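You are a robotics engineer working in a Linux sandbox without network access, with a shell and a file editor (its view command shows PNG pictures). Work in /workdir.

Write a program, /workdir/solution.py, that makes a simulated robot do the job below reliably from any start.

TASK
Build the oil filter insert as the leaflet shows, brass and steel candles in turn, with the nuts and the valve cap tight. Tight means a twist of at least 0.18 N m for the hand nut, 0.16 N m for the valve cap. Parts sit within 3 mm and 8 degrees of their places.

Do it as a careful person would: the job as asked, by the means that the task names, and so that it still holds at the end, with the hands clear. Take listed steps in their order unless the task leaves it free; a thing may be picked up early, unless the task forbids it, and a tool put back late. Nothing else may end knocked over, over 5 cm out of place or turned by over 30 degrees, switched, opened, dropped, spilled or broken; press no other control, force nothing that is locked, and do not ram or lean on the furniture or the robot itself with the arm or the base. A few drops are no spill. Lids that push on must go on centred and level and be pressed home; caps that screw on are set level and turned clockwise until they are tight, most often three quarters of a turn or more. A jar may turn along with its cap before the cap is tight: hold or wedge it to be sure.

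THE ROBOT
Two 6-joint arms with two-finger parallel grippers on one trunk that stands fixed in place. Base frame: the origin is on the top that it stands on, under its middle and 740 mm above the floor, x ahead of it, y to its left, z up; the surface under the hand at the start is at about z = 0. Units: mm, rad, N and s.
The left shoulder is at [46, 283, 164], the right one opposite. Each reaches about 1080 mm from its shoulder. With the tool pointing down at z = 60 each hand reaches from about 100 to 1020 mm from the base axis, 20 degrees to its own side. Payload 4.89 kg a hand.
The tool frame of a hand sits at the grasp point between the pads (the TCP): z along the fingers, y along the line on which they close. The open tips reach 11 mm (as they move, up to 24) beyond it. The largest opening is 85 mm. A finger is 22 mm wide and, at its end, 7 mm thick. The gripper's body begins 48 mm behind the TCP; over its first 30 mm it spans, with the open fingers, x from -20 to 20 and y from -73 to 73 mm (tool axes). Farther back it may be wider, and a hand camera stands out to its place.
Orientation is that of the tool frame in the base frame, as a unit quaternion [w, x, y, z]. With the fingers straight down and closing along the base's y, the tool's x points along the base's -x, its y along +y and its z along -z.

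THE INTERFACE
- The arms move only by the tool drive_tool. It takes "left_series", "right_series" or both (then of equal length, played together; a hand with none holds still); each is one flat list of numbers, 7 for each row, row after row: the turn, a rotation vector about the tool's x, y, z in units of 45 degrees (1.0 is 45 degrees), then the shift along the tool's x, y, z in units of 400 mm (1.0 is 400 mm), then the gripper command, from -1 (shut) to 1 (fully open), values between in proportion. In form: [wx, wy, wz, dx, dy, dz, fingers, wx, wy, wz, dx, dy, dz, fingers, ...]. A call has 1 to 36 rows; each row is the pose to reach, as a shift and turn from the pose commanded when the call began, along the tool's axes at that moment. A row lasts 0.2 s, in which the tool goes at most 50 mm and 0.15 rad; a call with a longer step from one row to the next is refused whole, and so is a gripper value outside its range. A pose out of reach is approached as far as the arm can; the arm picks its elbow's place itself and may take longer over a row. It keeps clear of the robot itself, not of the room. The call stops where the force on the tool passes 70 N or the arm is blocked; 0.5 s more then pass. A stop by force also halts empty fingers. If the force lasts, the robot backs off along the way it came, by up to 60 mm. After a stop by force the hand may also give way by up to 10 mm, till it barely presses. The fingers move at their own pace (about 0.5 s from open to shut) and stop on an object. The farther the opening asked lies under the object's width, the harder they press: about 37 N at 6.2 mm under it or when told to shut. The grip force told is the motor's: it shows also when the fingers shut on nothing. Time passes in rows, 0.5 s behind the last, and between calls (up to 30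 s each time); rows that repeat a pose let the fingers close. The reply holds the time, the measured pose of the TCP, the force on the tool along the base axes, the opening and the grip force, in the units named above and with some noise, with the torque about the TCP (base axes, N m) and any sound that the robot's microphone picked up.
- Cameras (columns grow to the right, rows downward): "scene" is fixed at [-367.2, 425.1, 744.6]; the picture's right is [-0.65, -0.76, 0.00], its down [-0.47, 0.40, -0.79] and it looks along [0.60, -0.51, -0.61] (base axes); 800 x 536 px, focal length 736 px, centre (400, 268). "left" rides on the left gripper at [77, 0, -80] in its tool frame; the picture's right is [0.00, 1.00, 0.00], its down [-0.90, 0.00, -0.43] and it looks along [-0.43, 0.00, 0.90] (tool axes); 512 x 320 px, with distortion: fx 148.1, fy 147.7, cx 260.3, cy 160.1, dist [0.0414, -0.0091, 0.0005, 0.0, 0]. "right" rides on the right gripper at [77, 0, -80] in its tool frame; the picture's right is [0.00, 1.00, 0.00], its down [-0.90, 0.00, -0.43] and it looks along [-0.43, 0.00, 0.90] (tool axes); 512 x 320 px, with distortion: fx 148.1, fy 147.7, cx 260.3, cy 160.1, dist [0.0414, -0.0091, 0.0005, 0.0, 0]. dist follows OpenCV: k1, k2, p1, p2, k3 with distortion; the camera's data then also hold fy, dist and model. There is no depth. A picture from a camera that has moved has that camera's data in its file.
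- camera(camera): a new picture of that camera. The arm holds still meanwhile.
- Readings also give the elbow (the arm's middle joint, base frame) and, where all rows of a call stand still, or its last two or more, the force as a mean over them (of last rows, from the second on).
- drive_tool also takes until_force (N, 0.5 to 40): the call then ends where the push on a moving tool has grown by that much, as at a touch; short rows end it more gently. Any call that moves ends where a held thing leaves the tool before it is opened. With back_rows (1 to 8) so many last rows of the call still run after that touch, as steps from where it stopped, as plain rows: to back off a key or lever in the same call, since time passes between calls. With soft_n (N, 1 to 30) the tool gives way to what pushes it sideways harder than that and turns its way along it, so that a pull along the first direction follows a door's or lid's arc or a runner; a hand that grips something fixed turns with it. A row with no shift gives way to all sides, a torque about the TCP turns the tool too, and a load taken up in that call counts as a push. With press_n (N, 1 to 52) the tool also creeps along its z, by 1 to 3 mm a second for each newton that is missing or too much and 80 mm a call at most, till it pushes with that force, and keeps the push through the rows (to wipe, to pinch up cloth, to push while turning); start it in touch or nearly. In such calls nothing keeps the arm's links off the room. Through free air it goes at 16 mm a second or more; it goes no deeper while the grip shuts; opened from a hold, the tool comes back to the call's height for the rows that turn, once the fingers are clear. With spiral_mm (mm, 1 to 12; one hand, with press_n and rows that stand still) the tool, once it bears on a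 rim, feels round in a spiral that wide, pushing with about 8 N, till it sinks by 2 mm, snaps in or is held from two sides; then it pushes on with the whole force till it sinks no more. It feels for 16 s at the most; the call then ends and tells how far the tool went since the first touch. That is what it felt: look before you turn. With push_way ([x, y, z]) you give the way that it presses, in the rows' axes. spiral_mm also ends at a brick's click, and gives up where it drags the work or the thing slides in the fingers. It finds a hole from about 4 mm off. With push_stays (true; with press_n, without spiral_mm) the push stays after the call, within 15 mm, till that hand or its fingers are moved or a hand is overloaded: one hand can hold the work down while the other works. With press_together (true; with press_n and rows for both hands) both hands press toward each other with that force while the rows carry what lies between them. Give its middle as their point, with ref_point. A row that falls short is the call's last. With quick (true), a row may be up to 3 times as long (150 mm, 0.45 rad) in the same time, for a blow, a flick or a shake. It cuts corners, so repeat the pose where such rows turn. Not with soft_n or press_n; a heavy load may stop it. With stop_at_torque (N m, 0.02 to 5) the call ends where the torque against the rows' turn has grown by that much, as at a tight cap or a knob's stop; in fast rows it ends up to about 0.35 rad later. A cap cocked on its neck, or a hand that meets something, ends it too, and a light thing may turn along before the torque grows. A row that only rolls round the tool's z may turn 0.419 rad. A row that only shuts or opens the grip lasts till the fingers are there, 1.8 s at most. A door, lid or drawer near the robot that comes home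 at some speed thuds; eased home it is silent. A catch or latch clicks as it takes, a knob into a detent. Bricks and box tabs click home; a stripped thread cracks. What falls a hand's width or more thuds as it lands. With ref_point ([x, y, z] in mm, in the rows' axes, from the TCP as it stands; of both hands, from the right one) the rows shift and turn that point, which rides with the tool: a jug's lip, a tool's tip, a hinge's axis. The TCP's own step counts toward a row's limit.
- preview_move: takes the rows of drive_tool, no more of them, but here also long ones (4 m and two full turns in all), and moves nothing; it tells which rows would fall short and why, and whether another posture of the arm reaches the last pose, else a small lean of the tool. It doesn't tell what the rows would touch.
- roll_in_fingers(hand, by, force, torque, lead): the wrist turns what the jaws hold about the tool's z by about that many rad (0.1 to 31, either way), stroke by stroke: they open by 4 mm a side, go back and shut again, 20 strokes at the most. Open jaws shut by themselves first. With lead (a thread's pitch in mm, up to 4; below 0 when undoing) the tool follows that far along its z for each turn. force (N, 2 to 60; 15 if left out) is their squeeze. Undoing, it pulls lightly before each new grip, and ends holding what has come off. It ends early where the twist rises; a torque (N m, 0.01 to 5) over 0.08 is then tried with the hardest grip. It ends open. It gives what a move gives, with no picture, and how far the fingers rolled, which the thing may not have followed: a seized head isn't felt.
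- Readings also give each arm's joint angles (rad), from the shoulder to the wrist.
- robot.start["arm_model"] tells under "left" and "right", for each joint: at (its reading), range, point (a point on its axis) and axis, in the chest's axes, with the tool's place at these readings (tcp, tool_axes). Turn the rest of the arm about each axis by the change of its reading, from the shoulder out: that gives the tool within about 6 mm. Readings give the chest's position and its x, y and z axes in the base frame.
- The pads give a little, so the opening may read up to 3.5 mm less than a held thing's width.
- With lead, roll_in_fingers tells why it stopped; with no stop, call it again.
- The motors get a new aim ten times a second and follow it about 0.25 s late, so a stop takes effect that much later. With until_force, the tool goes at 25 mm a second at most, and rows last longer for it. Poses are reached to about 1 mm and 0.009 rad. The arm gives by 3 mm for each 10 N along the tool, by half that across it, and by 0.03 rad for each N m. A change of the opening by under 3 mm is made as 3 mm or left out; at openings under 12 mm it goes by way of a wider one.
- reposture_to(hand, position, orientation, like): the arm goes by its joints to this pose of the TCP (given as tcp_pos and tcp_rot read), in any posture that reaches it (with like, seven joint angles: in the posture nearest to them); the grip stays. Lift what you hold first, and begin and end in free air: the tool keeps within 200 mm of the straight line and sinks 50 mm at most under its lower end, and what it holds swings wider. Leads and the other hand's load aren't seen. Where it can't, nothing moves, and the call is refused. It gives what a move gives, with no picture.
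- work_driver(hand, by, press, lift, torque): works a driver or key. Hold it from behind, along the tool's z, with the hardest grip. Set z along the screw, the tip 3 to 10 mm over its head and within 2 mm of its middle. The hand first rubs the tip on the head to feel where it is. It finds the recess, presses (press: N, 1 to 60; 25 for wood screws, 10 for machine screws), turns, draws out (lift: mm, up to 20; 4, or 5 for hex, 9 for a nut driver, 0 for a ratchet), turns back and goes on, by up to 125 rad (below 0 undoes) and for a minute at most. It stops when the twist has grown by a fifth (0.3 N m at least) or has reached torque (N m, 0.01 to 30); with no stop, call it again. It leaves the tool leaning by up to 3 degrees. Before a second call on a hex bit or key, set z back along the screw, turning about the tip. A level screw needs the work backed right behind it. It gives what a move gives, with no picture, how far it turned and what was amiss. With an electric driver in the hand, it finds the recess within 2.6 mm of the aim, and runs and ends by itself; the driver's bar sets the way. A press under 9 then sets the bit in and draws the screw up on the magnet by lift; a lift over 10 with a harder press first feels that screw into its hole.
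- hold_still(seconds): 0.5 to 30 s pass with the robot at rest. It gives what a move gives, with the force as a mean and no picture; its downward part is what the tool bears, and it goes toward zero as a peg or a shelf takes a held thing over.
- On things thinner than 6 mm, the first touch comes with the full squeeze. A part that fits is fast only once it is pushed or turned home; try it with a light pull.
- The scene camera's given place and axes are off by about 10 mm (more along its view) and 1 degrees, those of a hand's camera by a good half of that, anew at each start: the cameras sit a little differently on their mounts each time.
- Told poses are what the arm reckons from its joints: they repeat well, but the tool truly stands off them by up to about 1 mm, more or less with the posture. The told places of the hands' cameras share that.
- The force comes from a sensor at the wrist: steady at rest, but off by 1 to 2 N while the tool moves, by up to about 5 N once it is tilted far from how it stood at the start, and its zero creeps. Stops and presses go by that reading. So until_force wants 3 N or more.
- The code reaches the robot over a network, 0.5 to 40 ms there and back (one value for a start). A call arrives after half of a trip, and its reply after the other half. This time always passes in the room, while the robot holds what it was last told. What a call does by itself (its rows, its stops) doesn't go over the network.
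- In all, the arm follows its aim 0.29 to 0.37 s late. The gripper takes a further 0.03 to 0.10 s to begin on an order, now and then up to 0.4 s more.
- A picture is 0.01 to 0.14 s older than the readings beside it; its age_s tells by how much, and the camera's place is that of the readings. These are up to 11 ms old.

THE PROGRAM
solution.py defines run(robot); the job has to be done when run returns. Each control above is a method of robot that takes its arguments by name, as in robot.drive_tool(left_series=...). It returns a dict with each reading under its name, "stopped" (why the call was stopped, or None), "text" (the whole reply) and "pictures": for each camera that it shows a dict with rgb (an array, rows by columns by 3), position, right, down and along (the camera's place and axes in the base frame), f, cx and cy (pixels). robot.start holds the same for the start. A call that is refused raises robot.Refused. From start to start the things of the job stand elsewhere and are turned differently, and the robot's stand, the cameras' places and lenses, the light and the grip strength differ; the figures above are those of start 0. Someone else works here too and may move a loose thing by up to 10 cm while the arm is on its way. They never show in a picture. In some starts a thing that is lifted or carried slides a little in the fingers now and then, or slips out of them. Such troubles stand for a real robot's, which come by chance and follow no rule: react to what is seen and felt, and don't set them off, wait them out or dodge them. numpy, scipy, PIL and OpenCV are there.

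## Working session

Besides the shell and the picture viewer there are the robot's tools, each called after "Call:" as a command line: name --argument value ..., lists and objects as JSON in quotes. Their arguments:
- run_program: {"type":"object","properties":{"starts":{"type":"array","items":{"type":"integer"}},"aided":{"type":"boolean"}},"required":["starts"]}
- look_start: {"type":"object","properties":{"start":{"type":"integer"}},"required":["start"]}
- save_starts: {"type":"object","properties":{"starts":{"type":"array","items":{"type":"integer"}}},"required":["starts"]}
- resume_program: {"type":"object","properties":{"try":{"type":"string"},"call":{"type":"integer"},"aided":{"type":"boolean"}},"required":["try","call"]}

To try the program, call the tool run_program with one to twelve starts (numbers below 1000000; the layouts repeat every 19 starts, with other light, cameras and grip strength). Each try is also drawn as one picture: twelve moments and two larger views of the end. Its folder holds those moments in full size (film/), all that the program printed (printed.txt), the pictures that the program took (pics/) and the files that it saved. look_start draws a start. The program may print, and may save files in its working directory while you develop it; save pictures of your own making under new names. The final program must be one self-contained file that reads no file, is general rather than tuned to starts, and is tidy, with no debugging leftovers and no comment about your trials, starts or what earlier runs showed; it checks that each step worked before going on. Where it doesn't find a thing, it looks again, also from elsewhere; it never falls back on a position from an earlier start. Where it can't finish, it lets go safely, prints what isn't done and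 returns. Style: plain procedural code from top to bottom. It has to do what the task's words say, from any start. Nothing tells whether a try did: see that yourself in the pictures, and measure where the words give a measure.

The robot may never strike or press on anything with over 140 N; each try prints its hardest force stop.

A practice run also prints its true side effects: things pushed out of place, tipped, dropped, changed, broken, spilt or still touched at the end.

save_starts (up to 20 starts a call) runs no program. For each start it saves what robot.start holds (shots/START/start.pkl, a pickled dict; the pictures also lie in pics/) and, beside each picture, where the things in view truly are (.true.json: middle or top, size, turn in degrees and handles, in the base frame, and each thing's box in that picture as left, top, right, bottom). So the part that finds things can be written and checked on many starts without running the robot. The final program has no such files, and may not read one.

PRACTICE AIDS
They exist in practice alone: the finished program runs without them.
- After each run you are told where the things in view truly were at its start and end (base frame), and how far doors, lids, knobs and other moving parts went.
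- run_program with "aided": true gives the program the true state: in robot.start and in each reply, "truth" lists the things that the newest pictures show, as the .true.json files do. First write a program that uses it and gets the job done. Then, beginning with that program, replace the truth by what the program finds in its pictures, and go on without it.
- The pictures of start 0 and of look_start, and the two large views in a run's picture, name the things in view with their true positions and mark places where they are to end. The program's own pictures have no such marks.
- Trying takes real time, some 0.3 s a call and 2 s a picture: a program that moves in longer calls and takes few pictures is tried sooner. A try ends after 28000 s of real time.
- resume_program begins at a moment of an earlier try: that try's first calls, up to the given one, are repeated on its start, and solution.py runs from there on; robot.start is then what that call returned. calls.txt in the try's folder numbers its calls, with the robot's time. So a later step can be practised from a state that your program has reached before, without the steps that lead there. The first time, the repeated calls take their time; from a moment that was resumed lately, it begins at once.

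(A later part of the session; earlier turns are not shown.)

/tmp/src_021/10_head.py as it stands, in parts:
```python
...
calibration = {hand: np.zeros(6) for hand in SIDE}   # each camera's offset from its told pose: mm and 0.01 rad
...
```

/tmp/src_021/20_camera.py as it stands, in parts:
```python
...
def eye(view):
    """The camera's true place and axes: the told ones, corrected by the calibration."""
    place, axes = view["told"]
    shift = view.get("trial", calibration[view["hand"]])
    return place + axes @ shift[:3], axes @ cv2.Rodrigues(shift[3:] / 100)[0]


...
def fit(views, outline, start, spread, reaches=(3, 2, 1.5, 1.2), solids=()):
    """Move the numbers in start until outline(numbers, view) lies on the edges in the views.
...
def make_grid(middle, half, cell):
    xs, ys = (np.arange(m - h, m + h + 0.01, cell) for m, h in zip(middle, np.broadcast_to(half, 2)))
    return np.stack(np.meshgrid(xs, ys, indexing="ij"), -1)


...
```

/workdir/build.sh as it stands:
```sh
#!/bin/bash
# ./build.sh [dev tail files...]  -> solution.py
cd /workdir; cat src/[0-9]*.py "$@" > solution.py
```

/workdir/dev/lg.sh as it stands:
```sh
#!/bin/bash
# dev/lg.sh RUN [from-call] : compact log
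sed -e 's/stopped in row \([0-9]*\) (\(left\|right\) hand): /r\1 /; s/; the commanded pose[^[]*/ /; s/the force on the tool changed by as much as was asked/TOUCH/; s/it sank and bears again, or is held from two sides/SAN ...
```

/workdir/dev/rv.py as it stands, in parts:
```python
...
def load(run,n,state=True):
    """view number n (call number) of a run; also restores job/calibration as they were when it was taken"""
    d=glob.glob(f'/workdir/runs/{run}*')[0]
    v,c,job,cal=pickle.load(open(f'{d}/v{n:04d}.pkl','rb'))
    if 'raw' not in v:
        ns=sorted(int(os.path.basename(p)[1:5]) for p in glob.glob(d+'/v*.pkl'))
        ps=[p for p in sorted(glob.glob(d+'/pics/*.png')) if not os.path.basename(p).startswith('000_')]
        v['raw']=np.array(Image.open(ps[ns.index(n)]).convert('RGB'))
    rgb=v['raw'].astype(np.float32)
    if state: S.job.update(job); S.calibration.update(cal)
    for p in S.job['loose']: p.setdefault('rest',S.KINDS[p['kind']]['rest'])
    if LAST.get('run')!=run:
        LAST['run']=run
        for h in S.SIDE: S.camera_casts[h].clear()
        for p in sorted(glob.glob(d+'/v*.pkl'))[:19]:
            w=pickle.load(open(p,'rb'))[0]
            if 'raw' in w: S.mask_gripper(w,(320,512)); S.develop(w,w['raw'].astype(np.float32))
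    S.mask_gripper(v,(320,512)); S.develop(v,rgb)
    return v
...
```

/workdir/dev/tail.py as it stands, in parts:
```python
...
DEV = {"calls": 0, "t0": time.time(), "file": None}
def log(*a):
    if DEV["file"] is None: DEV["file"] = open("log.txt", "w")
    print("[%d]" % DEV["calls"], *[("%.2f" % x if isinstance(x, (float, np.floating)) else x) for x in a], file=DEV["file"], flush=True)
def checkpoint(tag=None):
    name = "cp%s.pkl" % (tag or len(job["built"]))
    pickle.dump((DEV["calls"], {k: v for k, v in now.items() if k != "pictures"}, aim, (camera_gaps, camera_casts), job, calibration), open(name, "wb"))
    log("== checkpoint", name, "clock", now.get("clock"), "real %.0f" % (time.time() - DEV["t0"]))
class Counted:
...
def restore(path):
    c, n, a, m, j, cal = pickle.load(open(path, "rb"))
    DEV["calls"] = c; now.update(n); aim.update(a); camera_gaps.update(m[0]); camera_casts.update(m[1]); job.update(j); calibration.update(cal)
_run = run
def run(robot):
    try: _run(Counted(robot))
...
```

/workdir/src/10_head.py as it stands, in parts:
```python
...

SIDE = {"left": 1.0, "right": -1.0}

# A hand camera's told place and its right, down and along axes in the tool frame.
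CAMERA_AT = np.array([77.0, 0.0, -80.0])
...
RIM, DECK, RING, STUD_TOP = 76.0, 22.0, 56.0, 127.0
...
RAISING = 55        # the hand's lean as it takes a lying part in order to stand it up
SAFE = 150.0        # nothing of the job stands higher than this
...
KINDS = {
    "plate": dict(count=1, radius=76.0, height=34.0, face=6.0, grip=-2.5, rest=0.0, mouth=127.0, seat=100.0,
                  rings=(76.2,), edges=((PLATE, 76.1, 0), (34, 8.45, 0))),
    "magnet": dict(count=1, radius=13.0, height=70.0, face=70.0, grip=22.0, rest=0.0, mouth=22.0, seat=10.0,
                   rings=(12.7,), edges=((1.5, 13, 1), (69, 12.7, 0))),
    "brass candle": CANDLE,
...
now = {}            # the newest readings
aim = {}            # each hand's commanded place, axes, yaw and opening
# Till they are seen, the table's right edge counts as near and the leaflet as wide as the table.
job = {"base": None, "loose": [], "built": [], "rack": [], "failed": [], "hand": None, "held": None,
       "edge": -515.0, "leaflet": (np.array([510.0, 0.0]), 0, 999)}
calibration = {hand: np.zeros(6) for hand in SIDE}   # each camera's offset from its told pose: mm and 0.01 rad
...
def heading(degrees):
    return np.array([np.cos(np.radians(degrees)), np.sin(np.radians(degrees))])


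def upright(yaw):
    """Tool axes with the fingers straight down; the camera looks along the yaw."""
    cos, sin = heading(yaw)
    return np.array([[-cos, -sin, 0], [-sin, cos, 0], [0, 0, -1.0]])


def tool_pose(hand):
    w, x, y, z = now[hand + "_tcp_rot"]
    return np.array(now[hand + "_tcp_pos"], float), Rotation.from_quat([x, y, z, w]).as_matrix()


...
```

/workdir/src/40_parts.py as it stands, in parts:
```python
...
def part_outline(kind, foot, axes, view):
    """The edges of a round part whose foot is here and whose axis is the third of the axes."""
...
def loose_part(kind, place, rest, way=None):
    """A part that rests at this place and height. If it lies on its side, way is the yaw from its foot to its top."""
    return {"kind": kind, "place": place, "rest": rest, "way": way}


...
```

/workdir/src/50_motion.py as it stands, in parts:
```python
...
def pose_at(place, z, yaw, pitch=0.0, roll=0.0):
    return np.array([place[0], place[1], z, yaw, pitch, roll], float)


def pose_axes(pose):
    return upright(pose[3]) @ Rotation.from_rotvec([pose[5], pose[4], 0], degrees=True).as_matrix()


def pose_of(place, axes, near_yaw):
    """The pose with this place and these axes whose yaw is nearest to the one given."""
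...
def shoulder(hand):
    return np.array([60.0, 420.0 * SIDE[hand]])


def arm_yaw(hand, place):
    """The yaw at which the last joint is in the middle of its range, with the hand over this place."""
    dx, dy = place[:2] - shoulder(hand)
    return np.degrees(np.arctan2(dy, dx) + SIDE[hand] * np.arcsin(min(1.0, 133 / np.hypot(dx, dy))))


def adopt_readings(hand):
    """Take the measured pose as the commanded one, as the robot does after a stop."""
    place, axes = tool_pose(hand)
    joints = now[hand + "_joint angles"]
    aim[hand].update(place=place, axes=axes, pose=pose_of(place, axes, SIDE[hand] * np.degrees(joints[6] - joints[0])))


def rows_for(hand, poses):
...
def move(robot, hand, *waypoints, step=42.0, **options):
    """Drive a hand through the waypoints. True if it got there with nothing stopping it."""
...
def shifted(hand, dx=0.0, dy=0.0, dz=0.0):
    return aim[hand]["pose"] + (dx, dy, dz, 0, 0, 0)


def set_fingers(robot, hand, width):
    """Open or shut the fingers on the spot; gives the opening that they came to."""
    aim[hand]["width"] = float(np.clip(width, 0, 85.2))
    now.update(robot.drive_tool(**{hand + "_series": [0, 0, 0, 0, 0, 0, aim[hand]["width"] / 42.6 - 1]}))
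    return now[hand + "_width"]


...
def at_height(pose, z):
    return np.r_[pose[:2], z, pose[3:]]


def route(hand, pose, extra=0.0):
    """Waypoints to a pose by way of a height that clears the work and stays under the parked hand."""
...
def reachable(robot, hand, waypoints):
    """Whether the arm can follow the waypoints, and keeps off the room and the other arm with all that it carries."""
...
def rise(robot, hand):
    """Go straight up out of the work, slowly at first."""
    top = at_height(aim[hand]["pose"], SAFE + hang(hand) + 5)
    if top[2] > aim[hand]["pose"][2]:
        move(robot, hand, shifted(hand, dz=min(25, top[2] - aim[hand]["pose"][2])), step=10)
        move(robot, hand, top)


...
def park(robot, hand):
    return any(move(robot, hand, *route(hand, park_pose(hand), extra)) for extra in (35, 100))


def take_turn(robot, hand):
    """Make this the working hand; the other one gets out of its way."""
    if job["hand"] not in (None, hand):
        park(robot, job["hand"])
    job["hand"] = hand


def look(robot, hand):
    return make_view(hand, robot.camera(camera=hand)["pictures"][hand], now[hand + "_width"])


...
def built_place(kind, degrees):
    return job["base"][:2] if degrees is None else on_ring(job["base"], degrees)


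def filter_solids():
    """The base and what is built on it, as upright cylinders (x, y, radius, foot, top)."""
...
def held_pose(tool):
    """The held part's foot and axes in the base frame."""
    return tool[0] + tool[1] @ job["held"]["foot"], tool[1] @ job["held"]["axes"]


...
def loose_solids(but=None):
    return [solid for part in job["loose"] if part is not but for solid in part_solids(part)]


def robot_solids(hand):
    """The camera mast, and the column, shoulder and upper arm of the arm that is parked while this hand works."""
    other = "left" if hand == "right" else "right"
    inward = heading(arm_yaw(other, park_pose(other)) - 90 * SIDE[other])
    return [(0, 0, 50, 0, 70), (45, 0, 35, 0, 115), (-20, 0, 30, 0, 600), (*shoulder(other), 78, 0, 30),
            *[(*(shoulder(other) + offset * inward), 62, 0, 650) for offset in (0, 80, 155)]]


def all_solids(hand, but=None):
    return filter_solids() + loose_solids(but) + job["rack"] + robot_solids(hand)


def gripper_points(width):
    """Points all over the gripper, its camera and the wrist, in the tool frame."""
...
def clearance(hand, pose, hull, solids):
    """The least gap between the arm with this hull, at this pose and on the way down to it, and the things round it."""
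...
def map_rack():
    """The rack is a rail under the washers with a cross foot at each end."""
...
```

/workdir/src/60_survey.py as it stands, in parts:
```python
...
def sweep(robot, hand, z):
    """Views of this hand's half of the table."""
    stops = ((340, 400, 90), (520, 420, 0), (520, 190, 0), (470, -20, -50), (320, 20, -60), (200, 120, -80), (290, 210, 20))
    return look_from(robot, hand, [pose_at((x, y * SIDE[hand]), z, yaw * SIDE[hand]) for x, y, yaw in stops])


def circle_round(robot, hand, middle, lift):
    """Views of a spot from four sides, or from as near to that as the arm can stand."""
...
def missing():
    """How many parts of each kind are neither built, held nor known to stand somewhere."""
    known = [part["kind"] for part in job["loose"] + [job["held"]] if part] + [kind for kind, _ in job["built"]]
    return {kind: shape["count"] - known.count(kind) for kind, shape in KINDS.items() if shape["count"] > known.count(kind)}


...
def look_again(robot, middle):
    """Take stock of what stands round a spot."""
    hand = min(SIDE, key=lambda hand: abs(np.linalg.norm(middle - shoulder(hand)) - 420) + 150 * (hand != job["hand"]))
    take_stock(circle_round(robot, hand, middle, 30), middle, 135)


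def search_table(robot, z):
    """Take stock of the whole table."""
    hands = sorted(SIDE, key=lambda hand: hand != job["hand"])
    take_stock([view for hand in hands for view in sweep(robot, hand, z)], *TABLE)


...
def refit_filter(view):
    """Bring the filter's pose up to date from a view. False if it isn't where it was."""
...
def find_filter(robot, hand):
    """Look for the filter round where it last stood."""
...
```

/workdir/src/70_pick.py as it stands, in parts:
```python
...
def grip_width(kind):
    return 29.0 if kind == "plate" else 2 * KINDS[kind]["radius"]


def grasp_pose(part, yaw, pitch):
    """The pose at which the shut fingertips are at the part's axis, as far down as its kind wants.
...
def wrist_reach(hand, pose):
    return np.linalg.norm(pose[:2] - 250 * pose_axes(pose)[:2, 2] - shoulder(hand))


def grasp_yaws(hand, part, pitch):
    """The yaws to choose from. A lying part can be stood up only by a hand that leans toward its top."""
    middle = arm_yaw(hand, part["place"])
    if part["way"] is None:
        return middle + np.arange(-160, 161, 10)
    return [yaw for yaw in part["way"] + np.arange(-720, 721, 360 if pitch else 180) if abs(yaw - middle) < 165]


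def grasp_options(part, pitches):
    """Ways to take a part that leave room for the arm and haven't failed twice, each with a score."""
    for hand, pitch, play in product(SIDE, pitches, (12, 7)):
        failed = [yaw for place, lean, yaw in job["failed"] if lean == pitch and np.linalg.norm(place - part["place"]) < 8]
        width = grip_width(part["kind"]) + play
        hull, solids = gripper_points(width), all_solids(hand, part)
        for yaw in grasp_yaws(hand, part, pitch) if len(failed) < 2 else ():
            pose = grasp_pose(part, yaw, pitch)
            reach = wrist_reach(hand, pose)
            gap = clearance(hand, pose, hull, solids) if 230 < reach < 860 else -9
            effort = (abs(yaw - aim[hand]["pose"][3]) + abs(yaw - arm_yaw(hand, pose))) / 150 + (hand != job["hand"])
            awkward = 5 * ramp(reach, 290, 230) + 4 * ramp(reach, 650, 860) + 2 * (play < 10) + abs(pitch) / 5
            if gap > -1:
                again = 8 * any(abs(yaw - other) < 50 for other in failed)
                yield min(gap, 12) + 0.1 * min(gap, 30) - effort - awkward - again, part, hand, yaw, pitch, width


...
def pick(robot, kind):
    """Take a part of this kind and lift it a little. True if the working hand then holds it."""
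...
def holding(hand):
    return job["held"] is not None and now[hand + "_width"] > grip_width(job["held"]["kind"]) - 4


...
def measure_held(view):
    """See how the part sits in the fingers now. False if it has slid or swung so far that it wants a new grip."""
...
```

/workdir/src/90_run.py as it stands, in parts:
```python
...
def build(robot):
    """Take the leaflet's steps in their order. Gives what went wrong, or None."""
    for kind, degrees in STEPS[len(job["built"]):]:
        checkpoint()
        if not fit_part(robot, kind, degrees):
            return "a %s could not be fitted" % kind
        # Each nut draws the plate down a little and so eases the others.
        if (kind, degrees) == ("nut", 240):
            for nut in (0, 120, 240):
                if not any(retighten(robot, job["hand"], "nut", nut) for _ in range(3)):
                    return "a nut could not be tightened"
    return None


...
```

```bash
cd /workdir && cat > src/80_place.py <<'E'

# ---------------------------------------------------------------- putting in place

def carrying_pose(place, z, yaw):
    """The tool's pose at about this yaw that holds the part upright with its foot at this place and height."""
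    held = job["held"]
    axes = Rotation.align_vectors([(0, 0, 1)], [upright(yaw) @ held["axes"][:, 2]])[0].as_matrix() @ upright(yaw)
    return pose_of(np.r_[place, z] - axes @ held["foot"], axes, yaw)


def foot_height(hand):
    return held_pose(tool_pose(hand))[0][2]


def lowered(hand, z):
    """The pose straight under the present one at which the held part's foot is at this height."""
    return at_height(aim[hand]["pose"], tool_pose(hand)[0][2] + z - foot_height(hand))


def release(robot, hand):
    set_fingers(robot, hand, grip_width(job["held"]["kind"]) + 8)
    job["held"] = None
    rise(robot, hand)


def resting_options(hand):
    """Ways to put the held part on a free spot of the table: the part as it would rest, and the poses that it takes.

    A part that is held across the fingers can only be laid down, so that the hand can then lean in and stand it up.
    """
    kind, across = job["held"]["kind"], job["held"]["axes"][0, 2]
    spots, others = make_grid((320, 0), (140, 400), 20).reshape(-1, 2), np.array(all_solids(hand))
    room = (np.linalg.norm(spots[:, None] - others[:, :2], axis=2) - others[:, 2]).min(1) - KINDS[kind]["radius"]
    score = np.minimum(room, 70) - abs(np.linalg.norm(spots - shoulder(hand), axis=1) - 400) / 6
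    score -= np.linalg.norm(spots - aim[hand]["pose"][:2], axis=1) / 40
    for index in [index for index in np.argsort(-score) if room[index] > 25][:60]:
        spot = spots[index]
        for yaw in sorted(arm_yaw(hand, spot) + np.arange(-150, 151, 30), key=lambda yaw: abs(yaw - aim[hand]["pose"][3])):
            if abs(across) < 0.95:
                yield loose_part(kind, spot, 0.0), [carrying_pose(spot, 0, yaw)]
            elif room[index] > KINDS[kind]["height"] / 2 + 10:
                part = loose_part(kind, spot, 0.0, yaw + 180 * (across > 0))
                for raising in grasp_yaws(hand, part, RAISING):
                    yield part, [grasp_pose(part, yaw, 0), grasp_pose(part, raising, RAISING)]


def set_down(robot, hand):
    """Put the held part on the table where it is easy to take again. True if it is there."""
    hull, solids = gripper_points(grip_width(job["held"]["kind"]) + 12), all_solids(hand)
    for part, poses in resting_options(hand):
        if (all(270 < wrist_reach(hand, pose) < 800 and clearance(hand, pose, hull, solids) > 8 for pose in poses)
                and all(reachable(robot, hand, route(hand, pose)) for pose in poses)):
            if move(robot, hand, *route(hand, poses[0] + (0, 0, 30, 0, 0, 0))):
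                move(robot, hand, shifted(hand, dz=-33), step=2, until_force=4)
            log("set down", part, poses[0], held_pose(tool_pose(hand))[0], holding(hand))
            if not holding(hand) or aim[hand]["pose"][2] > poses[0][2] + 25:
                return False
            job["loose"].append(part)
            release(robot, hand)
            return True
    log("NO SPOT")
    return False


def plate_yaw(near):
    """The tool's yaw, nearest to the one given, at which the held plate's stud holes are over the studs."""
    hole = upright(0) @ job["held"]["axes"][:, 0]
    return near + (job["base"][2] - np.degrees(np.arctan2(hole[1], hole[0])) - near + 60) % 120 - 60


def plan_placing(robot, hand, kind, degrees):
    """The yaw with the most room for the hand at the part's seat; for a thread, one that leaves a long first turn."""
    place, shape, options = built_place(kind, degrees), KINDS[kind], []
    depth = shape.get("deep", shape["seat"])
    hull = gripper_points(grip_width(kind) + 8)
    solids = [solid for solid in all_solids(hand) if np.hypot(*(solid[:2] - place)) > 1]
    middle = arm_yaw(hand, place)
    yaws = middle + np.arange(-150, 151, 10)
    if kind == "plate":
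        yaws = [yaw for yaw in plate_yaw(0) + np.arange(-480, 481, 120) if abs(yaw - middle) < 150]
    for yaw in yaws:
        gap = clearance(hand, carrying_pose(place, depth, yaw), hull, solids)
        facing = heading(yaw) @ (job["base"][:2] - place) / RING
        short = 9 * ("pitch" in shape and yaw < middle + 55)
        options.append((min(gap, 7) + 1.5 * facing - abs(yaw - aim[hand]["pose"][3]) / 200 - short, gap, yaw))
    for _, gap, yaw in sorted(options, reverse=True):
        if gap > -2 and reachable(robot, hand, route(hand, carrying_pose(place, depth, yaw))):
            log("place", kind, degrees, round(yaw), "gap", round(gap, 1))
            return yaw
    return None


def bring_over(robot, hand, kind, degrees):
    """Carry the held part to just over its seat and line it up by sight. True if it got there."""
    mouth = KINDS[kind]["mouth"]
    for _ in range(2):
        yaw = plan_placing(robot, hand, kind, degrees)
        if yaw is None:
            log("NO PLACING")
            job["shunned"] = hand
            return False
        # The plate would hide the base, so it stops short of it for the look.
        aside = 105 * heading(yaw) * (kind == "plate")
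        if not move(robot, hand, *route(hand, carrying_pose(built_place(kind, degrees) + aside, SAFE + 8, yaw))):
            return False
        view = look(robot, hand)
        if not measure_held(view):
            return False
        if refit_filter(view):
            break
        if not (find_filter(robot, hand) and holding(hand)):
            return False
    else:
        return False
    if kind == "plate":
        yaw = plate_yaw(yaw)
        if not move(robot, hand, carrying_pose(built_place(kind, degrees), SAFE + 8, yaw)):
            return False
    if mouth < 100:
        if not move(robot, hand, carrying_pose(built_place(kind, degrees), mouth + 24, yaw), step=25):
            return False
        view = look(robot, hand)
        if not (measure_held(view) and refit_filter(view)):
            return False
    return move(robot, hand, carrying_pose(built_place(kind, degrees), mouth + 4, yaw), step=6, until_force=8)


def insert(robot, hand, kind):
    """Push the held part down into its seat, feeling for the way in if it catches. True if it went all the way."""
    shape = KINDS[kind]
    depth = shape.get("deep", shape["seat"])
    log("  off", held_pose(tool_pose(hand))[0])
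    move(robot, hand, lowered(hand, max(depth - 2, shape["mouth"] - 16)), step=1.5, until_force=12)
    log("  first", held_pose(tool_pose(hand))[0], now[hand + "_wrist_force"])
    if holding(hand) and foot_height(hand) > max(depth + 2.5, shape["mouth"] - 12):
        now.update(robot.drive_tool(**rows_for(hand, [aim[hand]["pose"]] * 3), press_n=8, spiral_mm=4))
        adopt_readings(hand)
        log("  SPIRAL", now["stopped"], held_pose(tool_pose(hand))[0], now[hand + "_wrist_force"], now["clock"])
    if holding(hand) and foot_height(hand) > depth + 1.5:
        move(robot, hand, lowered(hand, depth - 2), step=4, until_force=10)
        log("  second", held_pose(tool_pose(hand))[0], now[hand + "_wrist_force"])
    return holding(hand) and foot_height(hand) < depth + 2.5


# ---------------------------------------------------------------- screwing on

def twist(hand):
    """How far the wrist's last joint is turned clockwise from the middle of its range, in rad."""
    return -SIDE[hand] * now[hand + "_joint angles"][6]


def roll(robot, hand, angle, step, sink, **options):
    """Turn the hand clockwise about its own axis, in steps of at most so many rad, while it sinks by so many mm.

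    Gives the angle that it turned and whether the twist stopped it.
    """
    count, start = int(np.clip(np.ceil(max(abs(angle) / step, abs(sink) / 0.5)), 1, 36)), twist(hand)
    rows = [[0, 0, share * angle / (np.pi / 4), 0, 0, share * np.clip(sink, -18, 18) / 400, aim[hand]["width"] / 42.6 - 1]
            for share in np.arange(1, count + 1) / count]
    now.update(robot.drive_tool(**{hand + "_series": np.ravel(rows).tolist()}, **options))
    adopt_readings(hand)
    log("   roll %.2f" % angle, "twist %.2f" % twist(hand), tool_pose(hand)[0], now[hand + "_wrist_force"], now[hand + "_moment"][2], now[hand + "_width"], now[hand + "_finger_force"], now["stopped"])
    return twist(hand) - start, "torque" in (now["stopped"] or "")


def seated_pose(kind, degrees, yaw):
    """The pose at which the fingers hold a part that is home."""
    return grasp_pose(loose_part(kind, built_place(kind, degrees), KINDS[kind]["seat"]), yaw, 0)


def regrip(robot, hand, kind, degrees, start):
    """Let go of a nut or the cap, turn the wrist back to this twist and grip again. True if the fingers found it."""
    set_fingers(robot, hand, grip_width(kind) + 10)
    roll(robot, hand, start - twist(hand), 0.41, aim[hand]["pose"][2] - seated_pose(kind, degrees, 0)[2] - 1.5)
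    return abs(set_fingers(robot, hand, 0) - grip_width(kind)) < 2


def tighten(robot, hand, kind):
    """Turn slowly till the twist is well over what counts as tight. True if it got there."""
    torque = KINDS[kind]["tight"] + 0.1
    stopped = roll(robot, hand, 1.7, 0.05, 0.2, stop_at_torque=torque)[1]
    return stopped and abs(now[hand + "_moment"][2]) > torque - 0.07


def run_down(robot, hand, kind, degrees, to_go):
    """Run a nut or the cap down its thread stroke by stroke, by about so many rad, and tighten it. True if it is tight.

    Where it jams more than a turn too soon, it is backed off by a stroke and tried again.
    """
    lead = KINDS[kind]["pitch"] * 5.8 / (2 * np.pi)
    for _ in range(14):
        if not regrip(robot, hand, kind, degrees, -2.9):
            return False
        turned, stopped = roll(robot, hand, 5.8, 0.41, lead, stop_at_torque=0.15)
        to_go -= turned
        if stopped and to_go > 2 * np.pi:
            log("JAMMED", to_go)
            if regrip(robot, hand, kind, degrees, 2.9):
                to_go = min(to_go - roll(robot, hand, -5.8, 0.41, -lead, stop_at_torque=0.5)[0], 2 * np.pi * KINDS[kind]["turns"])
        elif stopped and regrip(robot, hand, kind, degrees, min(twist(hand) - 0.3, 1.0)) and tighten(robot, hand, kind):
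            return True
    return False


def screw_on(robot, hand, kind, degrees):
    """Start a nut or the cap on its thread under a light push and run it down. True if it is tight."""
    turned = roll(robot, hand, 2.9 - twist(hand), 0.3, 0, press_n=6, stop_at_torque=0.15)[0]
    return run_down(robot, hand, kind, degrees, 2 * np.pi * KINDS[kind]["turns"] - turned)


def retighten(robot, kind, degrees):
    """Come down on a nut or the cap that is already on and tighten it once more. True if it is tight."""
    for _ in range(4):
        hand, place = job["hand"], built_place(kind, degrees)
        yaw = arm_yaw(hand, place) + 60
        aim[hand]["width"] = grip_width(kind) + 12
        way = route(hand, at_height(seated_pose(kind, degrees, yaw), SAFE + 30))
        if not (reachable(robot, hand, way) and move(robot, hand, *way)):
            take_turn(robot, OTHER[hand])
        elif not refit_filter(look(robot, hand)):
            find_filter(robot, hand)
        else:
            tight = (move(robot, hand, seated_pose(kind, degrees, yaw), step=5, until_force=8)
                     and abs(set_fingers(robot, hand, 0) - grip_width(kind)) < 2
                     and (tighten(robot, hand, kind) or run_down(robot, hand, kind, degrees, 0)))
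            set_fingers(robot, hand, grip_width(kind) + 10)
            rise(robot, hand)
            if tight:
                return True
    return False


# ---------------------------------------------------------------- one part from the table to its place

def fetch(robot, kind):
    """Get a part of this kind into the fingers, upright and straight from above. True if the working hand then holds it."""
    for _ in range(3):
        if job["held"] is None:
            if not any(part["kind"] == kind for part in job["loose"]):
                search_table(robot)
            if not pick(robot, kind):
                return False
        if not job["held"]["leans"]:
            return True
        if not set_down(robot, job["hand"]):
            return False
    return False


def seen_at(view, kind, degrees, height):
    """How well the view shows this part at its place in the filter, with its foot at this height."""
    spot = np.r_[built_place(kind, degrees), height]
    at, support = fit([view], lambda at, view: part_outline(kind, at, np.eye(3), view), spot, (2, 2, 0.5), (2, 1.5, 1.2),
                      filter_solids() + loose_solids())
    log("  seated", kind, at - spot, support)
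    return support


def is_home(robot, hand, kind, degrees, inserted):
    """With the fingers empty, find out where the part has gone. True if it is in its place."""
    shape, place = KINDS[kind], aim[hand]["pose"][:2]
    if np.linalg.norm(place - built_place(kind, degrees)) < 10:
        view = look(robot, hand)
        # The poppet sinks out of sight in the plate's neck.
        if kind == "poppet" and inserted or seen_at(view, kind, degrees, shape["seat"]) > (0.35 if inserted else 0.55):
            return inserted or "pitch" not in shape or job["loose"].append(loose_part(kind, built_place(kind, degrees), shape["deep"]))
        inserted = inserted or kind == "poppet"
    log("DROPPED" if not inserted else "UNSEATED")
    look_again(robot, place)
    return inserted and kind in missing()


def fit_part(robot, kind, degrees):
    """Fetch a part and put it in its place, trying again where that fails. True if it is home."""
    for _ in range(10):
        inserted = fetch(robot, kind) and bring_over(robot, job["hand"], kind, degrees) and insert(robot, job["hand"], kind)
        hand = job["hand"]
        tight = inserted and ("pitch" not in KINDS[kind] or screw_on(robot, hand, kind, degrees))
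        if not inserted and holding(hand):
            log("PLACE FAILED", now[hand + "_width"], tool_pose(hand)[0])
            rise(robot, hand)
            set_down(robot, hand)
        if inserted or job["held"] and not holding(hand):
            release(robot, hand)
            if is_home(robot, hand, kind, degrees, inserted):
                job["built"].append((kind, degrees))
                job["shunned"] = None
                return tight or "pitch" not in KINDS[kind] or retighten(robot, kind, degrees)
    return False
E
python3 - <<'E'
p='/workdir/src/10_head.py'; s=open(p).read()
s=s.replace('SIDE = {"left": 1.0, "right": -1.0}\n','SIDE = {"left": 1.0, "right": -1.0}\nOTHER = {"left": "right", "right": "left"}\n')
s=s.replace('"failed": [], "hand": None, "held": None,\n','"failed": [], "hand": None, "shunned": None, "held": None,\n')
open(p,'w').write(s)
p='/workdir/src/50_motion.py'; s=open(p).read()
s=s.replace('''    other = "left" if hand == "right" else "right"
''','''    other = OTHER[hand]
''')
open(p,'w').write(s)
p='/workdir/src/70_pick.py'; s=open(p).read()
s=s.replace('''again = 8 * any(abs(yaw - other) < 50 for other in failed)''','''again = 8 * any(abs(yaw - other) < 50 for other in failed) + 20 * (hand == job["shunned"])''')
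open(p,'w').write(s)
p='/workdir/src/90_run.py'; s=open(p).read()
s=s.replace('''            for nut in (0, 120, 240):
                if not any(retighten(robot, job["hand"], "nut", nut) for _ in range(3)):
                    return "a nut could not be tightened"''','''            if not all([retighten(robot, "nut", nut) for nut in (0, 120, 240)]):
                return "a nut could not be tightened"''')
s=s.replace('''        if (kind, degrees) == ("nut", 240):
            if not all(''','''        if (kind, degrees) == ("nut", 240) and not all(''').replace('''                return "a nut could not be tightened"''','''            return "a nut could not be tightened"''')
open(p,'w').write(s)
p='/workdir/src/60_survey.py'; s=open(p).read()
s=s.replace('''def search_table(robot, z):
    """Take stock of the whole table."""
    hands = sorted(SIDE, key=lambda hand: hand != job["hand"])
''','''def search_table(robot):
    """Take stock of the whole table, from another height than the last time."""
    job["sweeps"] += 1
    hands, z = sorted(SIDE, key=lambda hand: hand != job["hand"]), (215, 180, 250)[job["sweeps"] % 3]
''')
open(p,'w').write(s)
p='/workdir/src/10_head.py'; s=open(p).read()
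s=s.replace('''       "edge": -515.0,''','''       "sweeps": 0, "edge": -515.0,''')
open(p,'w').write(s)
E
```

```text
(no output)
```

```bash
cd /workdir && for s in 25 26 28 29 30 31; do echo $s; dev/lg.sh 021_start$s | grep -B2 "roll 1.70" | grep roll | sed -e 's/\[[^]]*\] roll/roll/; s/\[[^]]*\] \[[^]]*\]//; s/the torque grew by the amount asked/T/' | awk '{printf "%s %s m=%s w=%s %s| ", $2,$4,$5,$6,$8; if($2=="1.70") printf "\n"}' | sed -e 's/None//g' | cut -c1-120; done | head -48; tail -c 2500 runs/021_start26/printed.txt
```

```text
25
5.80 0.33 m=-0.17 w=25.20 r10| -0.30 0.03 m=0.01 w=36.40 | 1.70 0.14 m=-0.13 w=26.00 r3| 
5.80 1.94 m=-0.28 w=25.20 r15| -0.93 1.00 m=0.00 w=36.40 | 1.70 1.04 m=-0.13 w=25.20 r3| 
5.80 0.46 m=-0.43 w=25.20 r11| -0.28 0.16 m=-0.03 w=36.40 | 1.70 0.17 m=-0.23 w=26.00 r2| 
1.70 -1.00 m=-0.29 w=25.20 r3| 
1.70 -1.02 m=-0.19 w=25.60 r3| 
1.70 -1.03 m=-0.20 w=25.20 r2| 
5.80 0.26 m=-0.22 w=34.00 r10| -0.29 -0.04 m=-0.02 w=43.20 | 1.70 0.07 m=-0.15 w=33.50 r3| 
26
5.80 2.15 m=-0.26 w=25.20 r15| -1.13 1.00 m=-0.01 w=36.40 | 1.70 1.18 m=-0.13 w=25.20 r5| 
5.80 1.51 m=-0.31 w=25.20 r14| -0.47 1.00 m=-0.03 w=35.60 | 1.70 1.06 m=-0.08 w=25.20 r3| 
5.80 0.70 m=-0.26 w=25.20 r12| -0.29 0.40 m=0.00 w=36.40 | 1.70 2.10 m=0.20 w=26.00 | 
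5.80 -2.85 m=-0.20 w=25.20 r2| -0.29 -3.06 m=0.00 w=36.40 | 1.70 -2.78 m=-0.05 w=25.20 r7| 
1.70 -0.92 m=-0.12 w=25.20 r4| 
1.70 -1.00 m=-0.05 w=25.60 r3| 
1.70 -0.70 m=-0.09 w=25.20 r9| 
5.80 0.25 m=-0.21 w=33.60 r10| -0.29 -0.05 m=-0.01 w=43.60 | 1.70 0.25 m=-0.28 w=33.60 r8| 
28
5.80 2.22 m=-0.22 w=25.20 r15| -1.19 1.00 m=0.01 w=36.40 | 1.70 1.18 m=-0.24 w=25.20 r5| 
5.80 1.51 m=-0.36 w=25.20 r14| -0.49 1.00 m=0.01 w=36.40 | 1.70 1.03 m=-0.24 w=25.20 r3| 
5.80 0.78 m=-0.30 w=25.20 r12| -0.26 0.48 m=0.02 w=36.40 | 1.70 0.83 m=-0.23 w=25.20 r9| 
1.70 -0.86 m=-0.25 w=25.20 r5| 
1.70 -1.04 m=-0.15 w=25.20 r2| 
1.70 -1.03 m=-0.24 w=25.90 r3| 
5.80 0.27 m=-0.11 w=33.60 r10| -0.27 -0.03 m=0.00 w=43.90 | 1.70 0.20 m=-0.12 w=33.10 r6| 
29
5.80 0.44 m=-0.02 w=25.10 r11| -0.29 0.14 m=0.03 w=36.30 | 1.70 0.83 m=-0.09 w=25.10 r15| 
5.80 -0.41 m=-0.12 w=25.10 r6| -0.29 -0.71 m=0.00 w=36.30 | 1.70 -0.27 m=-0.12 w=25.10 r10| 
30
5.80 1.99 m=-0.30 w=25.10 r15| -0.98 0.99 m=0.01 w=36.30 | 1.70 1.03 m=-0.17 w=25.10 r3| 
5.80 1.49 m=-0.29 w=25.10 r13| -0.48 0.99 m=0.01 w=36.30 | 1.70 1.04 m=-0.20 w=25.10 r3| 
5.80 0.57 m=-0.27 w=25.10 r11| -0.28 0.27 m=0.00 w=36.30 | 1.70 0.65 m=-0.17 w=25.10 r9| 
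1.70 -1.03 m=-0.09 w=25.10 r2| 
1.70 -1.02 m=-0.11 w=25.10 r3| 
1.70 -0.92 m=-0.16 w=25.10 r4| 
5.80 0.26 m=-0.09 w=33.50 r10| -0.30 -0.06 m=0.02 w=44.00 | 1.70 0.21 m=-0.16 w=33.50 r6| 
31
5.80 0.73 m=-0.24 w=25.20 r11| -0.25 0.43 m=-0.02 w=36.40 | 1.70 0.83 m=-0.14 w=25.20 r9| 
5.80 2.33 m=-0.20 w=25.20 r15| -1.23 1.00 m=-0.01 w=36.40 | 1.70 1.29 m=-0.19 w=25.20 r7| 
5.80 0.93 m=-0.32 w=25.20 r12| -0.27 0.63 m=0.01 w=36.40 | 1.70 0.98 m=-0.19 w=25.20 r9| 
1.70 -0.95 m=-0.14 w=25.20 r4| 
1.70 -0.73 m=-0.15 w=25.20 r8| 
1.70 -1.04 m=-0.09 w=25.20 r2| 
5.80 0.28 m=-0.24 w=33.60 r10| -0.25 -0.01 m=0.01 w=44.00 | 1.70 0.01 m=-0.26 w=34.00 r3| 
The filter insert is built; its nuts and cap are tight.
```

```bash
cd /workdir && python3 - <<'E'
p='/workdir/src/80_place.py'; s=open(p).read()
a=s.index('def is_home('); 
s=s[:a]+'''def is_home(robot, view, kind, degrees, inserted):
    """Find out where the part has gone, from a view with the fingers empty. True if it is in its place."""
    shape, place = KINDS[kind], view["tool"][0][:2]
    if np.linalg.norm(place - built_place(kind, degrees)) < 10:
        if inserted or "pitch" not in shape:
            # The poppet sinks out of sight in the plate's neck.
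            if kind == "poppet" and inserted or seen_at(view, kind, degrees, shape["seat"]) > (0.35 if inserted else 0.55):
                return True
            inserted = inserted or kind == "poppet"
        elif seen_at(view, kind, degrees, shape["deep"]) > 0.45:
            job["loose"].append(loose_part(kind, built_place(kind, degrees), shape["deep"]))
            return False
    log("DROPPED" if not inserted else "UNSEATED")
    look_again(robot, place)
    return inserted and kind in missing()


def fit_part(robot, kind, degrees):
    """Fetch a part and put it in its place, trying again where that fails. True if it is home."""
    threaded = "pitch" in KINDS[kind]
    for _ in range(10):
        inserted = fetch(robot, kind) and bring_over(robot, job["hand"], kind, degrees) and insert(robot, job["hand"], kind)
        hand = job["hand"]
        tight = inserted and threaded and screw_on(robot, hand, kind, degrees)
        if not inserted and holding(hand):
            log("PLACE FAILED", now[hand + "_width"], tool_pose(hand)[0])
            rise(robot, hand)
            set_down(robot, hand)
        if inserted or job["held"] and not holding(hand):
            release(robot, hand)
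            view = look(robot, hand)
            if is_home(robot, view, kind, degrees, inserted):
                job["built"].append((kind, degrees))
                job["shunned"] = None
                refit_filter(view)
                return not threaded or tight or retighten(robot, kind, degrees)
    return False
'''
open(p,'w').write(s)
p='/workdir/dev/tail.py'; s=open(p).read()
s=s.replace('job.update(j); calibration.update(cal)\n','job.update(j); calibration.update(cal)\n    for p in job["loose"]: p.setdefault("way", None)\n')
open(p,'w').write(s)
p='/workdir/dev/rv.py'; s=open(p).read()
s=s.replace("p.setdefault('rest',S.KINDS[p['kind']]['rest'])","p.setdefault('rest',S.KINDS[p['kind']]['rest']); p.setdefault('way',None)")
open(p,'w').write(s)
E
dev/lg.sh 021_start26 | grep "checkpoint cp1[5-9]"
cat > dev/x.py <<'E'
def run(robot):
    robot = Counted(robot); restore("/workdir/runs/021_start26/cp17.pkl")
    hand = job["hand"]
    for nut, sign in ((0, 1), (120, -1), (240, -1)):
        yaw = arm_yaw(hand, built_place("nut", nut)) + 60
        aim[hand]["width"] = 38
        move(robot, hand, *route(hand, at_height(seated_pose("nut", nut, yaw), SAFE + 30)))
        refit_filter(look(robot, hand))
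        move(robot, hand, seated_pose("nut", nut, yaw), step=5, until_force=8)
        z = now[hand + "_moment"][2]
        set_fingers(robot, hand, 0)
        out = ["zero %.2f shut %.2f" % (z, now[hand + "_moment"][2])]
        t0 = twist(hand)
        for way in (sign, -sign):
            for k in range(22):
                now.update(robot.drive_tool(**{hand + "_series": [0, 0, way * 0.02 / (np.pi / 4), 0, 0, 0, -1]}))
                out.append("%.2f:%.2f/%.1f" % (twist(hand) - t0, now[hand + "_moment"][2], now[hand + "_width"]))
            out.append("\n")
        print(" ".join(out))
        adopt_readings(hand)
        set_fingers(robot, hand, 36); rise(robot, hand)
E
./build.sh dev/tail.py dev/x.py
```

```text
[415] == checkpoint cp15.pkl clock 584.80 real 877
[461] == checkpoint cp16.pkl clock 675.90 real 1062
[571] == checkpoint cp17.pkl clock 846.50 real 1415
[588] == checkpoint cp18.pkl clock 868.00 real 1443
[605] == checkpoint cp19.pkl clock 888.20 real 1475
```

Call:
resume_program --try "021_start26" --call 571

```text
start 26: the program ran to its end; ended at 988 s after 153 calls; force stops 0; side effects: none; picture: runs/022_start26/film.png
truly, at the start (base frame, mm): filter base middle [333.0, -28.0, 63.0], turned -95.0 degrees; magnet core middle [210.0, -47.0, 35.0], turned 121.0 degrees; brass filter candle middle [200.0, 76.0, 50.0], turned -69.0 degrees; steel filter candle middle [190.0, -104.0, 50.0], turned -84.0 degrees; brass filter candle middle [272.0, 84.0, 50.0], turned -71.0 degrees; steel filter candle middle [271.0, -141.0, 50.0], turned -59.0 degrees; brass filter candle middle [354.0, 126.0, 50.0], turned -94.0 degrees; steel filter candle middle [432.0, -154.0, 50.0], turned -105.0 degrees; spacer tube middle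 [509.0, 167.0, 39.0], turned -60.0 degrees; thick washer middle [478.0, 44.0, 16.0], turned -91.0 degrees; spacer tube middle [420.0, 164.0, 39.0], turned -75.0 degrees; thick washer middle [478.0, -10.0, 16.0], turned -91.0 degrees; spacer tube middle [344.0, 166.0, 39.0], turned -74.0 degrees; thick washer middle [477.0, -65.0, 16.0], turned -91.0 degrees; filter top plate middle [207.0, -296.0, 17.0], turned -75.0 degrees; valve poppet middle [326.0, 391.0, 8.0], turned -108.0 degrees
truly, at the end (base frame, mm): filter base middle [333.0, -27.0, 63.0], turned -95.0 degrees; brass filter candle middle [283.0, -3.0, 59.0], turned -63.0 degrees; steel filter candle middle [278.0, -41.0, 59.0], turned -46.0 degrees; brass filter candle middle [338.0, -82.0, 59.0], turned -31.0 degrees; steel filter candle middle [372.0, -67.0, 59.0], turned -27.0 degrees; brass filter candle middle [379.0, 5.0, 59.0], turned -44.0 degrees; steel filter candle middle [348.0, 27.0, 59.0], turned -160.0 degrees; spacer tube middle [388.0, -32.0, 61.0], turned -156.0 degrees; spacer tube middle [301.0, -72.0, 61.0], turned -94.0 degrees; spacer tube middle [309.0, 24.0, 61.0], turned -41.0 degrees; filter top plate middle [333.0, -26.0, 117.0], turned -95.0 degrees; valve poppet middle [326.0, 391.0, 8.0], turned -108.0 degrees; valve spring middle [467.0, 172.0, 10.0], turned -127.0 degrees; hand nut middle [389.0, -32.0, 117.0], turned 77.0 degrees; hand nut middle [309.0, 24.0, 117.0], turned -120.0 degrees; hand nut middle [301.0, -73.0, 117.0], turned -90.0 degrees
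zero 0.02 shut -0.02 0.02:0.00/25.6 0.03:0.05/25.2 0.05:0.09/25.2 0.07:0.15/25.2 0.09:0.19/25.2 0.11:0.23/25.2 0.13:0.17/25.2 0.14:0.27/25.2 0.16:0.28/25.6 0.18:0.33/25.6 0.20:0.24/25.6 0.23:0.27/25.6 0.25:0.24/25.6 0.27:0.21/25.6 0.29:0.25/26.0 0.31:0.13/26.0 0.33:0.19/26.0 0.35:0.19/26.0 0.36:0.19/26.0 0.39:0.16/26.0 0.42:0.17/26.0 0.43:0.14/26.0 
 0.42:-0.17/26.0 0.40:-0.12/26.0 0.38:-0.19/26.0 0.36:-0.17/26.0 0.34:-0.16/26.0 0.32:-0.12/26.0 0.30:-0.14/26.0 0.28:-0.11/26.0 0.26:-0.12/25.6 0.24:-0.11/25.6 0.22:-0.06/25.6 0.20:-0.07/25.6 0.18:0.00/25.6 0.16:-0.07/25.2 0.14:-0.11/25.2 0.12:-0.15/25.2 0.10:-0.17/25.2 0.08:-0.19/25.2 0.06:-0.27/25.2 0.05:-0.27/25.2 0.02:-0.22/25.2 0.01:-0.22/25.2 

zero 0.04 shut 0.08 -0.01:-0.05/25.2 -0.04:-0.14/25.2 -0.05:-0.16/25.2 -0.07:-0.16/25.2 -0.09:-0.19/25.2 -0.10:-0.24/25.2 -0.13:-0.26/25.2 -0.15:-0.26/25.2 -0.17:-0.21/25.2 -0.19:-0.21/25.2 -0.21:-0.21/25.2 -0.24:-0.16/25.2 -0.25:-0.15/25.2 -0.27:-0.13/25.2 -0.29:-0.14/25.2 -0.32:-0.10/25.2 -0.33:-0.12/25.2 -0.35:-0.08/25.2 -0.38:-0.08/25.2 -0.39:-0.07/25.2 -0.42:-0.08/25.2 -0.44:-0.08/25.2 
 -0.42:0.07/25.2 -0.40:0.12/25.2 -0.39:0.10/25.2 -0.36:0.11/25.2 -0.34:0.12/25.2 -0.33:0.12/25.2 -0.30:0.12/25.2 -0.29:0.14/25.2 -0.26:0.16/25.2 -0.24:0.19/25.2 -0.22:0.19/25.2 -0.21:0.17/25.2 -0.19:0.21/25.2 -0.16:0.17/25.2 -0.14:0.24/25.2 -0.13:0.22/25.2 -0.11:0.29/25.2 -0.08:0.26/25.2 -0.07:0.31/25.2 -0.05:0.26/25.2 -0.03:0.30/25.6 -0.01:0.26/25.6 

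zero 0.02 shut 0.02 -0.02:-0.13/26.0 -0.04:-0.09/26.0 -0.06:-0.07/26.0 -0.08:-0.11/25.6 -0.10:-0.02/25.6 -0.12:-0.07/25.6 -0.14:-0.06/25.6 -0.16:-0.02/25.6 -0.19:-0.06/25.2 -0.20:-0.08/25.2 -0.22:-0.13/25.2 -0.24:-0.18/25.2 -0.25:-0.18/25.2 -0.27:-0.20/25.2 -0.30:-0.23/25.2 -0.32:-0.23/25.2 -0.34:-0.21/25.2 -0.36:-0.15/25.2 -0.38:-0.16/25.2 -0.41:-0.17/25.2 -0.42:-0.18/25.2 -0.45:-0.13/25.2 
 -0.43:0.10/25.2 -0.42:0.14/25.2 -0.40:0.15/25.2 -0.37:0.20/25.2 -0.36:0.18/25.2 -0.34:0.23/25.2 -0.32:0.24/25.2 -0.30:0.24/25.2 -0.28:0.27/25.2 -0.26:0.26/25.2 -0.24:0.25/25.2 -0.22:0.29/25.2 -0.20:0.32/25.2 -0.18:0.31/25.6 -0.16:0.32/25.6 -0.14:0.31/25.6 -0.12:0.29/25.6 -0.09:0.23/25.6 -0.07:0.28/25.6 -0.05:0.20/26.0 -0.03:0.22/26.0 -0.01:0.22/26.0
```

```bash
cd /workdir && python3 - <<'E'
p='/workdir/src/80_place.py'; s=open(p).read()
a=s.index('def tighten('); b=s.index('def run_down(')
s=s[:a]+'''def tighten(robot, hand, kind):
    """Turn in small steps till the wrist holds well over the twist that counts as tight. True if it is tight.

    A weak grip slips round before that; the most that it has held then has to do.
    """
    twists = [0.0]
    while len(twists) < 20 and min(twists[-2:]) < KINDS[kind]["tight"] + 0.07:
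        roll(robot, hand, 0.08, 0.04, 0)
        twists.append(now[hand + "_moment"][2])
    log("  tighten", np.array(twists), now[hand + "_finger_force"])
    return sorted(twists)[-2] > KINDS[kind]["tight"] + 0.02


'''+s[b:]
s=s.replace('''    log("   roll %.2f" % angle,''','''    log("   roll %.2f" % angle,''')
open(p,'w').write(s)
p='/workdir/dev/tail.py'; s=open(p).read()
s=s.replace('''    if DEV["file"] is None:''','''    if a[0] == "   roll 0.08": return
    if DEV["file"] is None:''')
open(p,'w').write(s)
E
dev/lg.sh 021_start26 | grep "checkpoint cp0"; dev/lg.sh 021_start27 | grep "checkpoint cp0"
cat > dev/x.py <<'E'
def topple(robot, kind, pitch=65):
    if not fetch(robot, kind): log("no", kind); return
    hand = job["hand"]
    part, poses = next(resting_options(hand))
    spot = part["place"]
    rise(robot, hand)
    yaw = arm_yaw(hand, spot) + np.random.choice([-90, 90]) + np.random.uniform(-30, 30)
    p = pose_at(spot, 190, yaw, pitch * (kind != "washer"))
    p[:2] -= (pose_axes(p) @ job["held"]["foot"])[:2] * 0.6
    if reachable(robot, hand, route(hand, p)) and move(robot, hand, *route(hand, p)):
        move(robot, hand, lowered(hand, 20), step=5, until_force=6)
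    release(robot, hand)
    job["rack"].append((*spot, 50, 0, 30))
    log("toppled", kind, spot)
    return spot
def run(robot):
    robot = Counted(robot); restore("/workdir/runs/021_start26/cp0.pkl")
    np.random.seed(1)
    job["edge"], job["leaflet"] = -620, (np.array([520., -70]), 0, 230)
    for hand in SIDE: park(robot, hand)
    job["hand"] = None
    spots = []
    for kind in ("brass candle", "steel candle", "spacer", "magnet", "washer", "spring", "poppet", "cap", "nut"):
        spots.append(topple(robot, kind))
    job["rack"] = []; map_rack()
    checkpoint("toppled")
    for spot in spots:
        if spot is not None:
            log("round", spot)
            hand = min(SIDE, key=lambda hand: abs(np.linalg.norm(spot - shoulder(hand)) - 420))
            circle_round(robot, hand, spot + np.random.uniform(-60, 60, 2), 30)
    log("sweep")
    for hand in SIDE: sweep(robot, hand, 180)
    checkpoint("end")
E
./build.sh dev/tail.py dev/x.py
```

```text
[77] == checkpoint cp0.pkl clock 87.70 real 128
[77] == checkpoint cp0.pkl clock 85.10 real 123
```

Call:
resume_program --try "021_start26" --call 77

```text
start 26: the program ran to its end; ended at 552 s after 290 calls; force stops 0; side effects: none; picture: runs/023_start26/film.png
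truly, at the start (base frame, mm): filter base middle [333.0, -28.0, 63.0], turned -95.0 degrees; magnet core middle [210.0, -47.0, 35.0], turned 121.0 degrees; brass filter candle middle [200.0, 76.0, 50.0], turned -69.0 degrees; steel filter candle middle [190.0, -104.0, 50.0], turned -84.0 degrees; brass filter candle middle [272.0, 84.0, 50.0], turned -71.0 degrees; steel filter candle middle [271.0, -141.0, 50.0], turned -59.0 degrees; brass filter candle middle [354.0, 126.0, 50.0], turned -94.0 degrees; steel filter candle middle [432.0, -154.0, 50.0], turned -105.0 degrees; spacer tube middle [509.0, 167.0, 39.0], turned -60.0 degrees; thick washer middle [478.0, 44.0, 16.0], turned -91.0 degrees; spacer tube middle [420.0, 164.0, 39.0], turned -75.0 degrees; thick washer middle [478.0, -10.0, 16.0], turned -91.0 degrees; spacer tube middle [344.0, 166.0, 39.0], turned -74.0 degrees; thick washer middle [477.0, -65.0, 16.0], turned -91.0 degrees; filter top plate middle [207.0, -296.0, 17.0], turned -75.0 degrees; valve poppet middle [326.0, 391.0, 8.0], turned -108.0 degrees
truly, at the end (base frame, mm): filter base middle [333.0, -28.0, 63.0], turned -95.0 degrees; magnet core middle [198.0, 12.0, 13.0], turned -168.0 degrees; brass filter candle middle [200.0, 76.0, 50.0], turned -69.0 degrees; steel filter candle middle [190.0, -104.0, 50.0], turned -84.0 degrees; brass filter candle middle [432.0, 320.0, 11.0], turned 32.0 degrees; steel filter candle middle [271.0, -141.0, 50.0], turned -59.0 degrees; brass filter candle middle [353.0, 127.0, 50.0], turned -92.0 degrees; steel filter candle middle [377.0, -199.0, 11.0], turned 167.0 degrees; spacer tube middle [509.0, 167.0, 39.0], turned -60.0 degrees; thick washer middle [478.0, 45.0, 16.0], turned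 -93.0 degrees; spacer tube middle [263.0, 296.0, 9.0], turned -1.0 degrees; thick washer middle [478.0, -11.0, 16.0], turned -91.0 degrees; spacer tube middle [344.0, 166.0, 39.0], turned -74.0 degrees; thick washer middle [477.0, -65.0, 16.0], turned -91.0 degrees; filter top plate middle [207.0, -296.0, 17.0], turned -75.0 degrees; valve poppet middle [326.0, 395.0, 8.0], turned -132.0 degrees
```

```bash
cd /workdir && dev/lg.sh 023_start26 | grep -vE " seen | shut " | cut -c1-150 | head -60
```

```text
[80] grasp brass candle [272.16 84.81] None left -28 0 34.00 score 13.75 refused 0
[95] toppled brass candle [440. 300.]
[97] grasp steel candle [ 431.48 -153.88] None right 9 0 34.00 score 13.88 refused 0
[112] toppled steel candle [ 380. -180.]
[114] grasp spacer [420.54 163.63] None left -8 0 30.00 score 13.88 refused 0
[126] stop left [261.35 183.31 55.01 88.22 65. 0. ] [261.2 183.4 163.1] None [-0.8, 1.1, 0.8]
[127] EXTRA {'heard': 'thud, thud'}
[129] toppled spacer [260. 140.]
[130] grasp magnet [209.71 -46. ] None left 74 0 38.00 score 13.50 refused 0
[139] no room on the way left [ 141. -25.31 190. -172.25 65. 0. ]
[140] EXTRA {'heard': 'thud'}
[140] toppled magnet [180. -20.]
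[141] grasp washer [478.57 44.74] None left 92 0 34.00 score 10.15 refused 0
[152] EXTRA {'heard': 'thud'}
[152] toppled washer [400. 200.]
[153] grasp spring [467.41 171.44] None left -15 0 28.00 score 12.13 refused 0
[168] toppled spring [460. 400.]
[169] grasp poppet [326.49 391.11] None left -76 0 28.00 score 12.48 refused 0
[184] toppled poppet [320. 400.]
[186] grasp cap [293.48 308.77] None right 72 0 45.60 score 11.26 refused 0
[191] stop right [294.02 308.48 31.03 72.23 0. 0. ] [294.4 309.1 38.6] r8 TOUCH [-0.1, -1.7, 4.7]
[191] PICK FAILED False 45.60
[207] found cap [292.94 308.37] None 0.82
[207] found poppet [325.76 394.08] None 0.70
[207] stock: missing {'magnet': 1, 'brass candle': 1, 'steel candle': 1, 'spacer': 1, 'washer': 1, 'spring': 1}
[207] no cap
[208] grasp nut [535.06 230.13] None left 73 0 38.00 score 12.33 refused 0
[223] toppled nut [400. 80.]
[223] == checkpoint cptoppled.pkl clock 369.10 real 286
[223] round [440. 300.]
[235] round [ 380. -180.]
[248] round [260. 140.]
[261] round [180. -20.]
[274] round [400. 200.]
[288] round [460. 400.]
[300] round [320. 400.]
[312] round [400. 80.]
[324] sweep
[367] == checkpoint cpend.pkl clock 551.70 real 399
```

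View /workdir/runs/023_start26/film.png

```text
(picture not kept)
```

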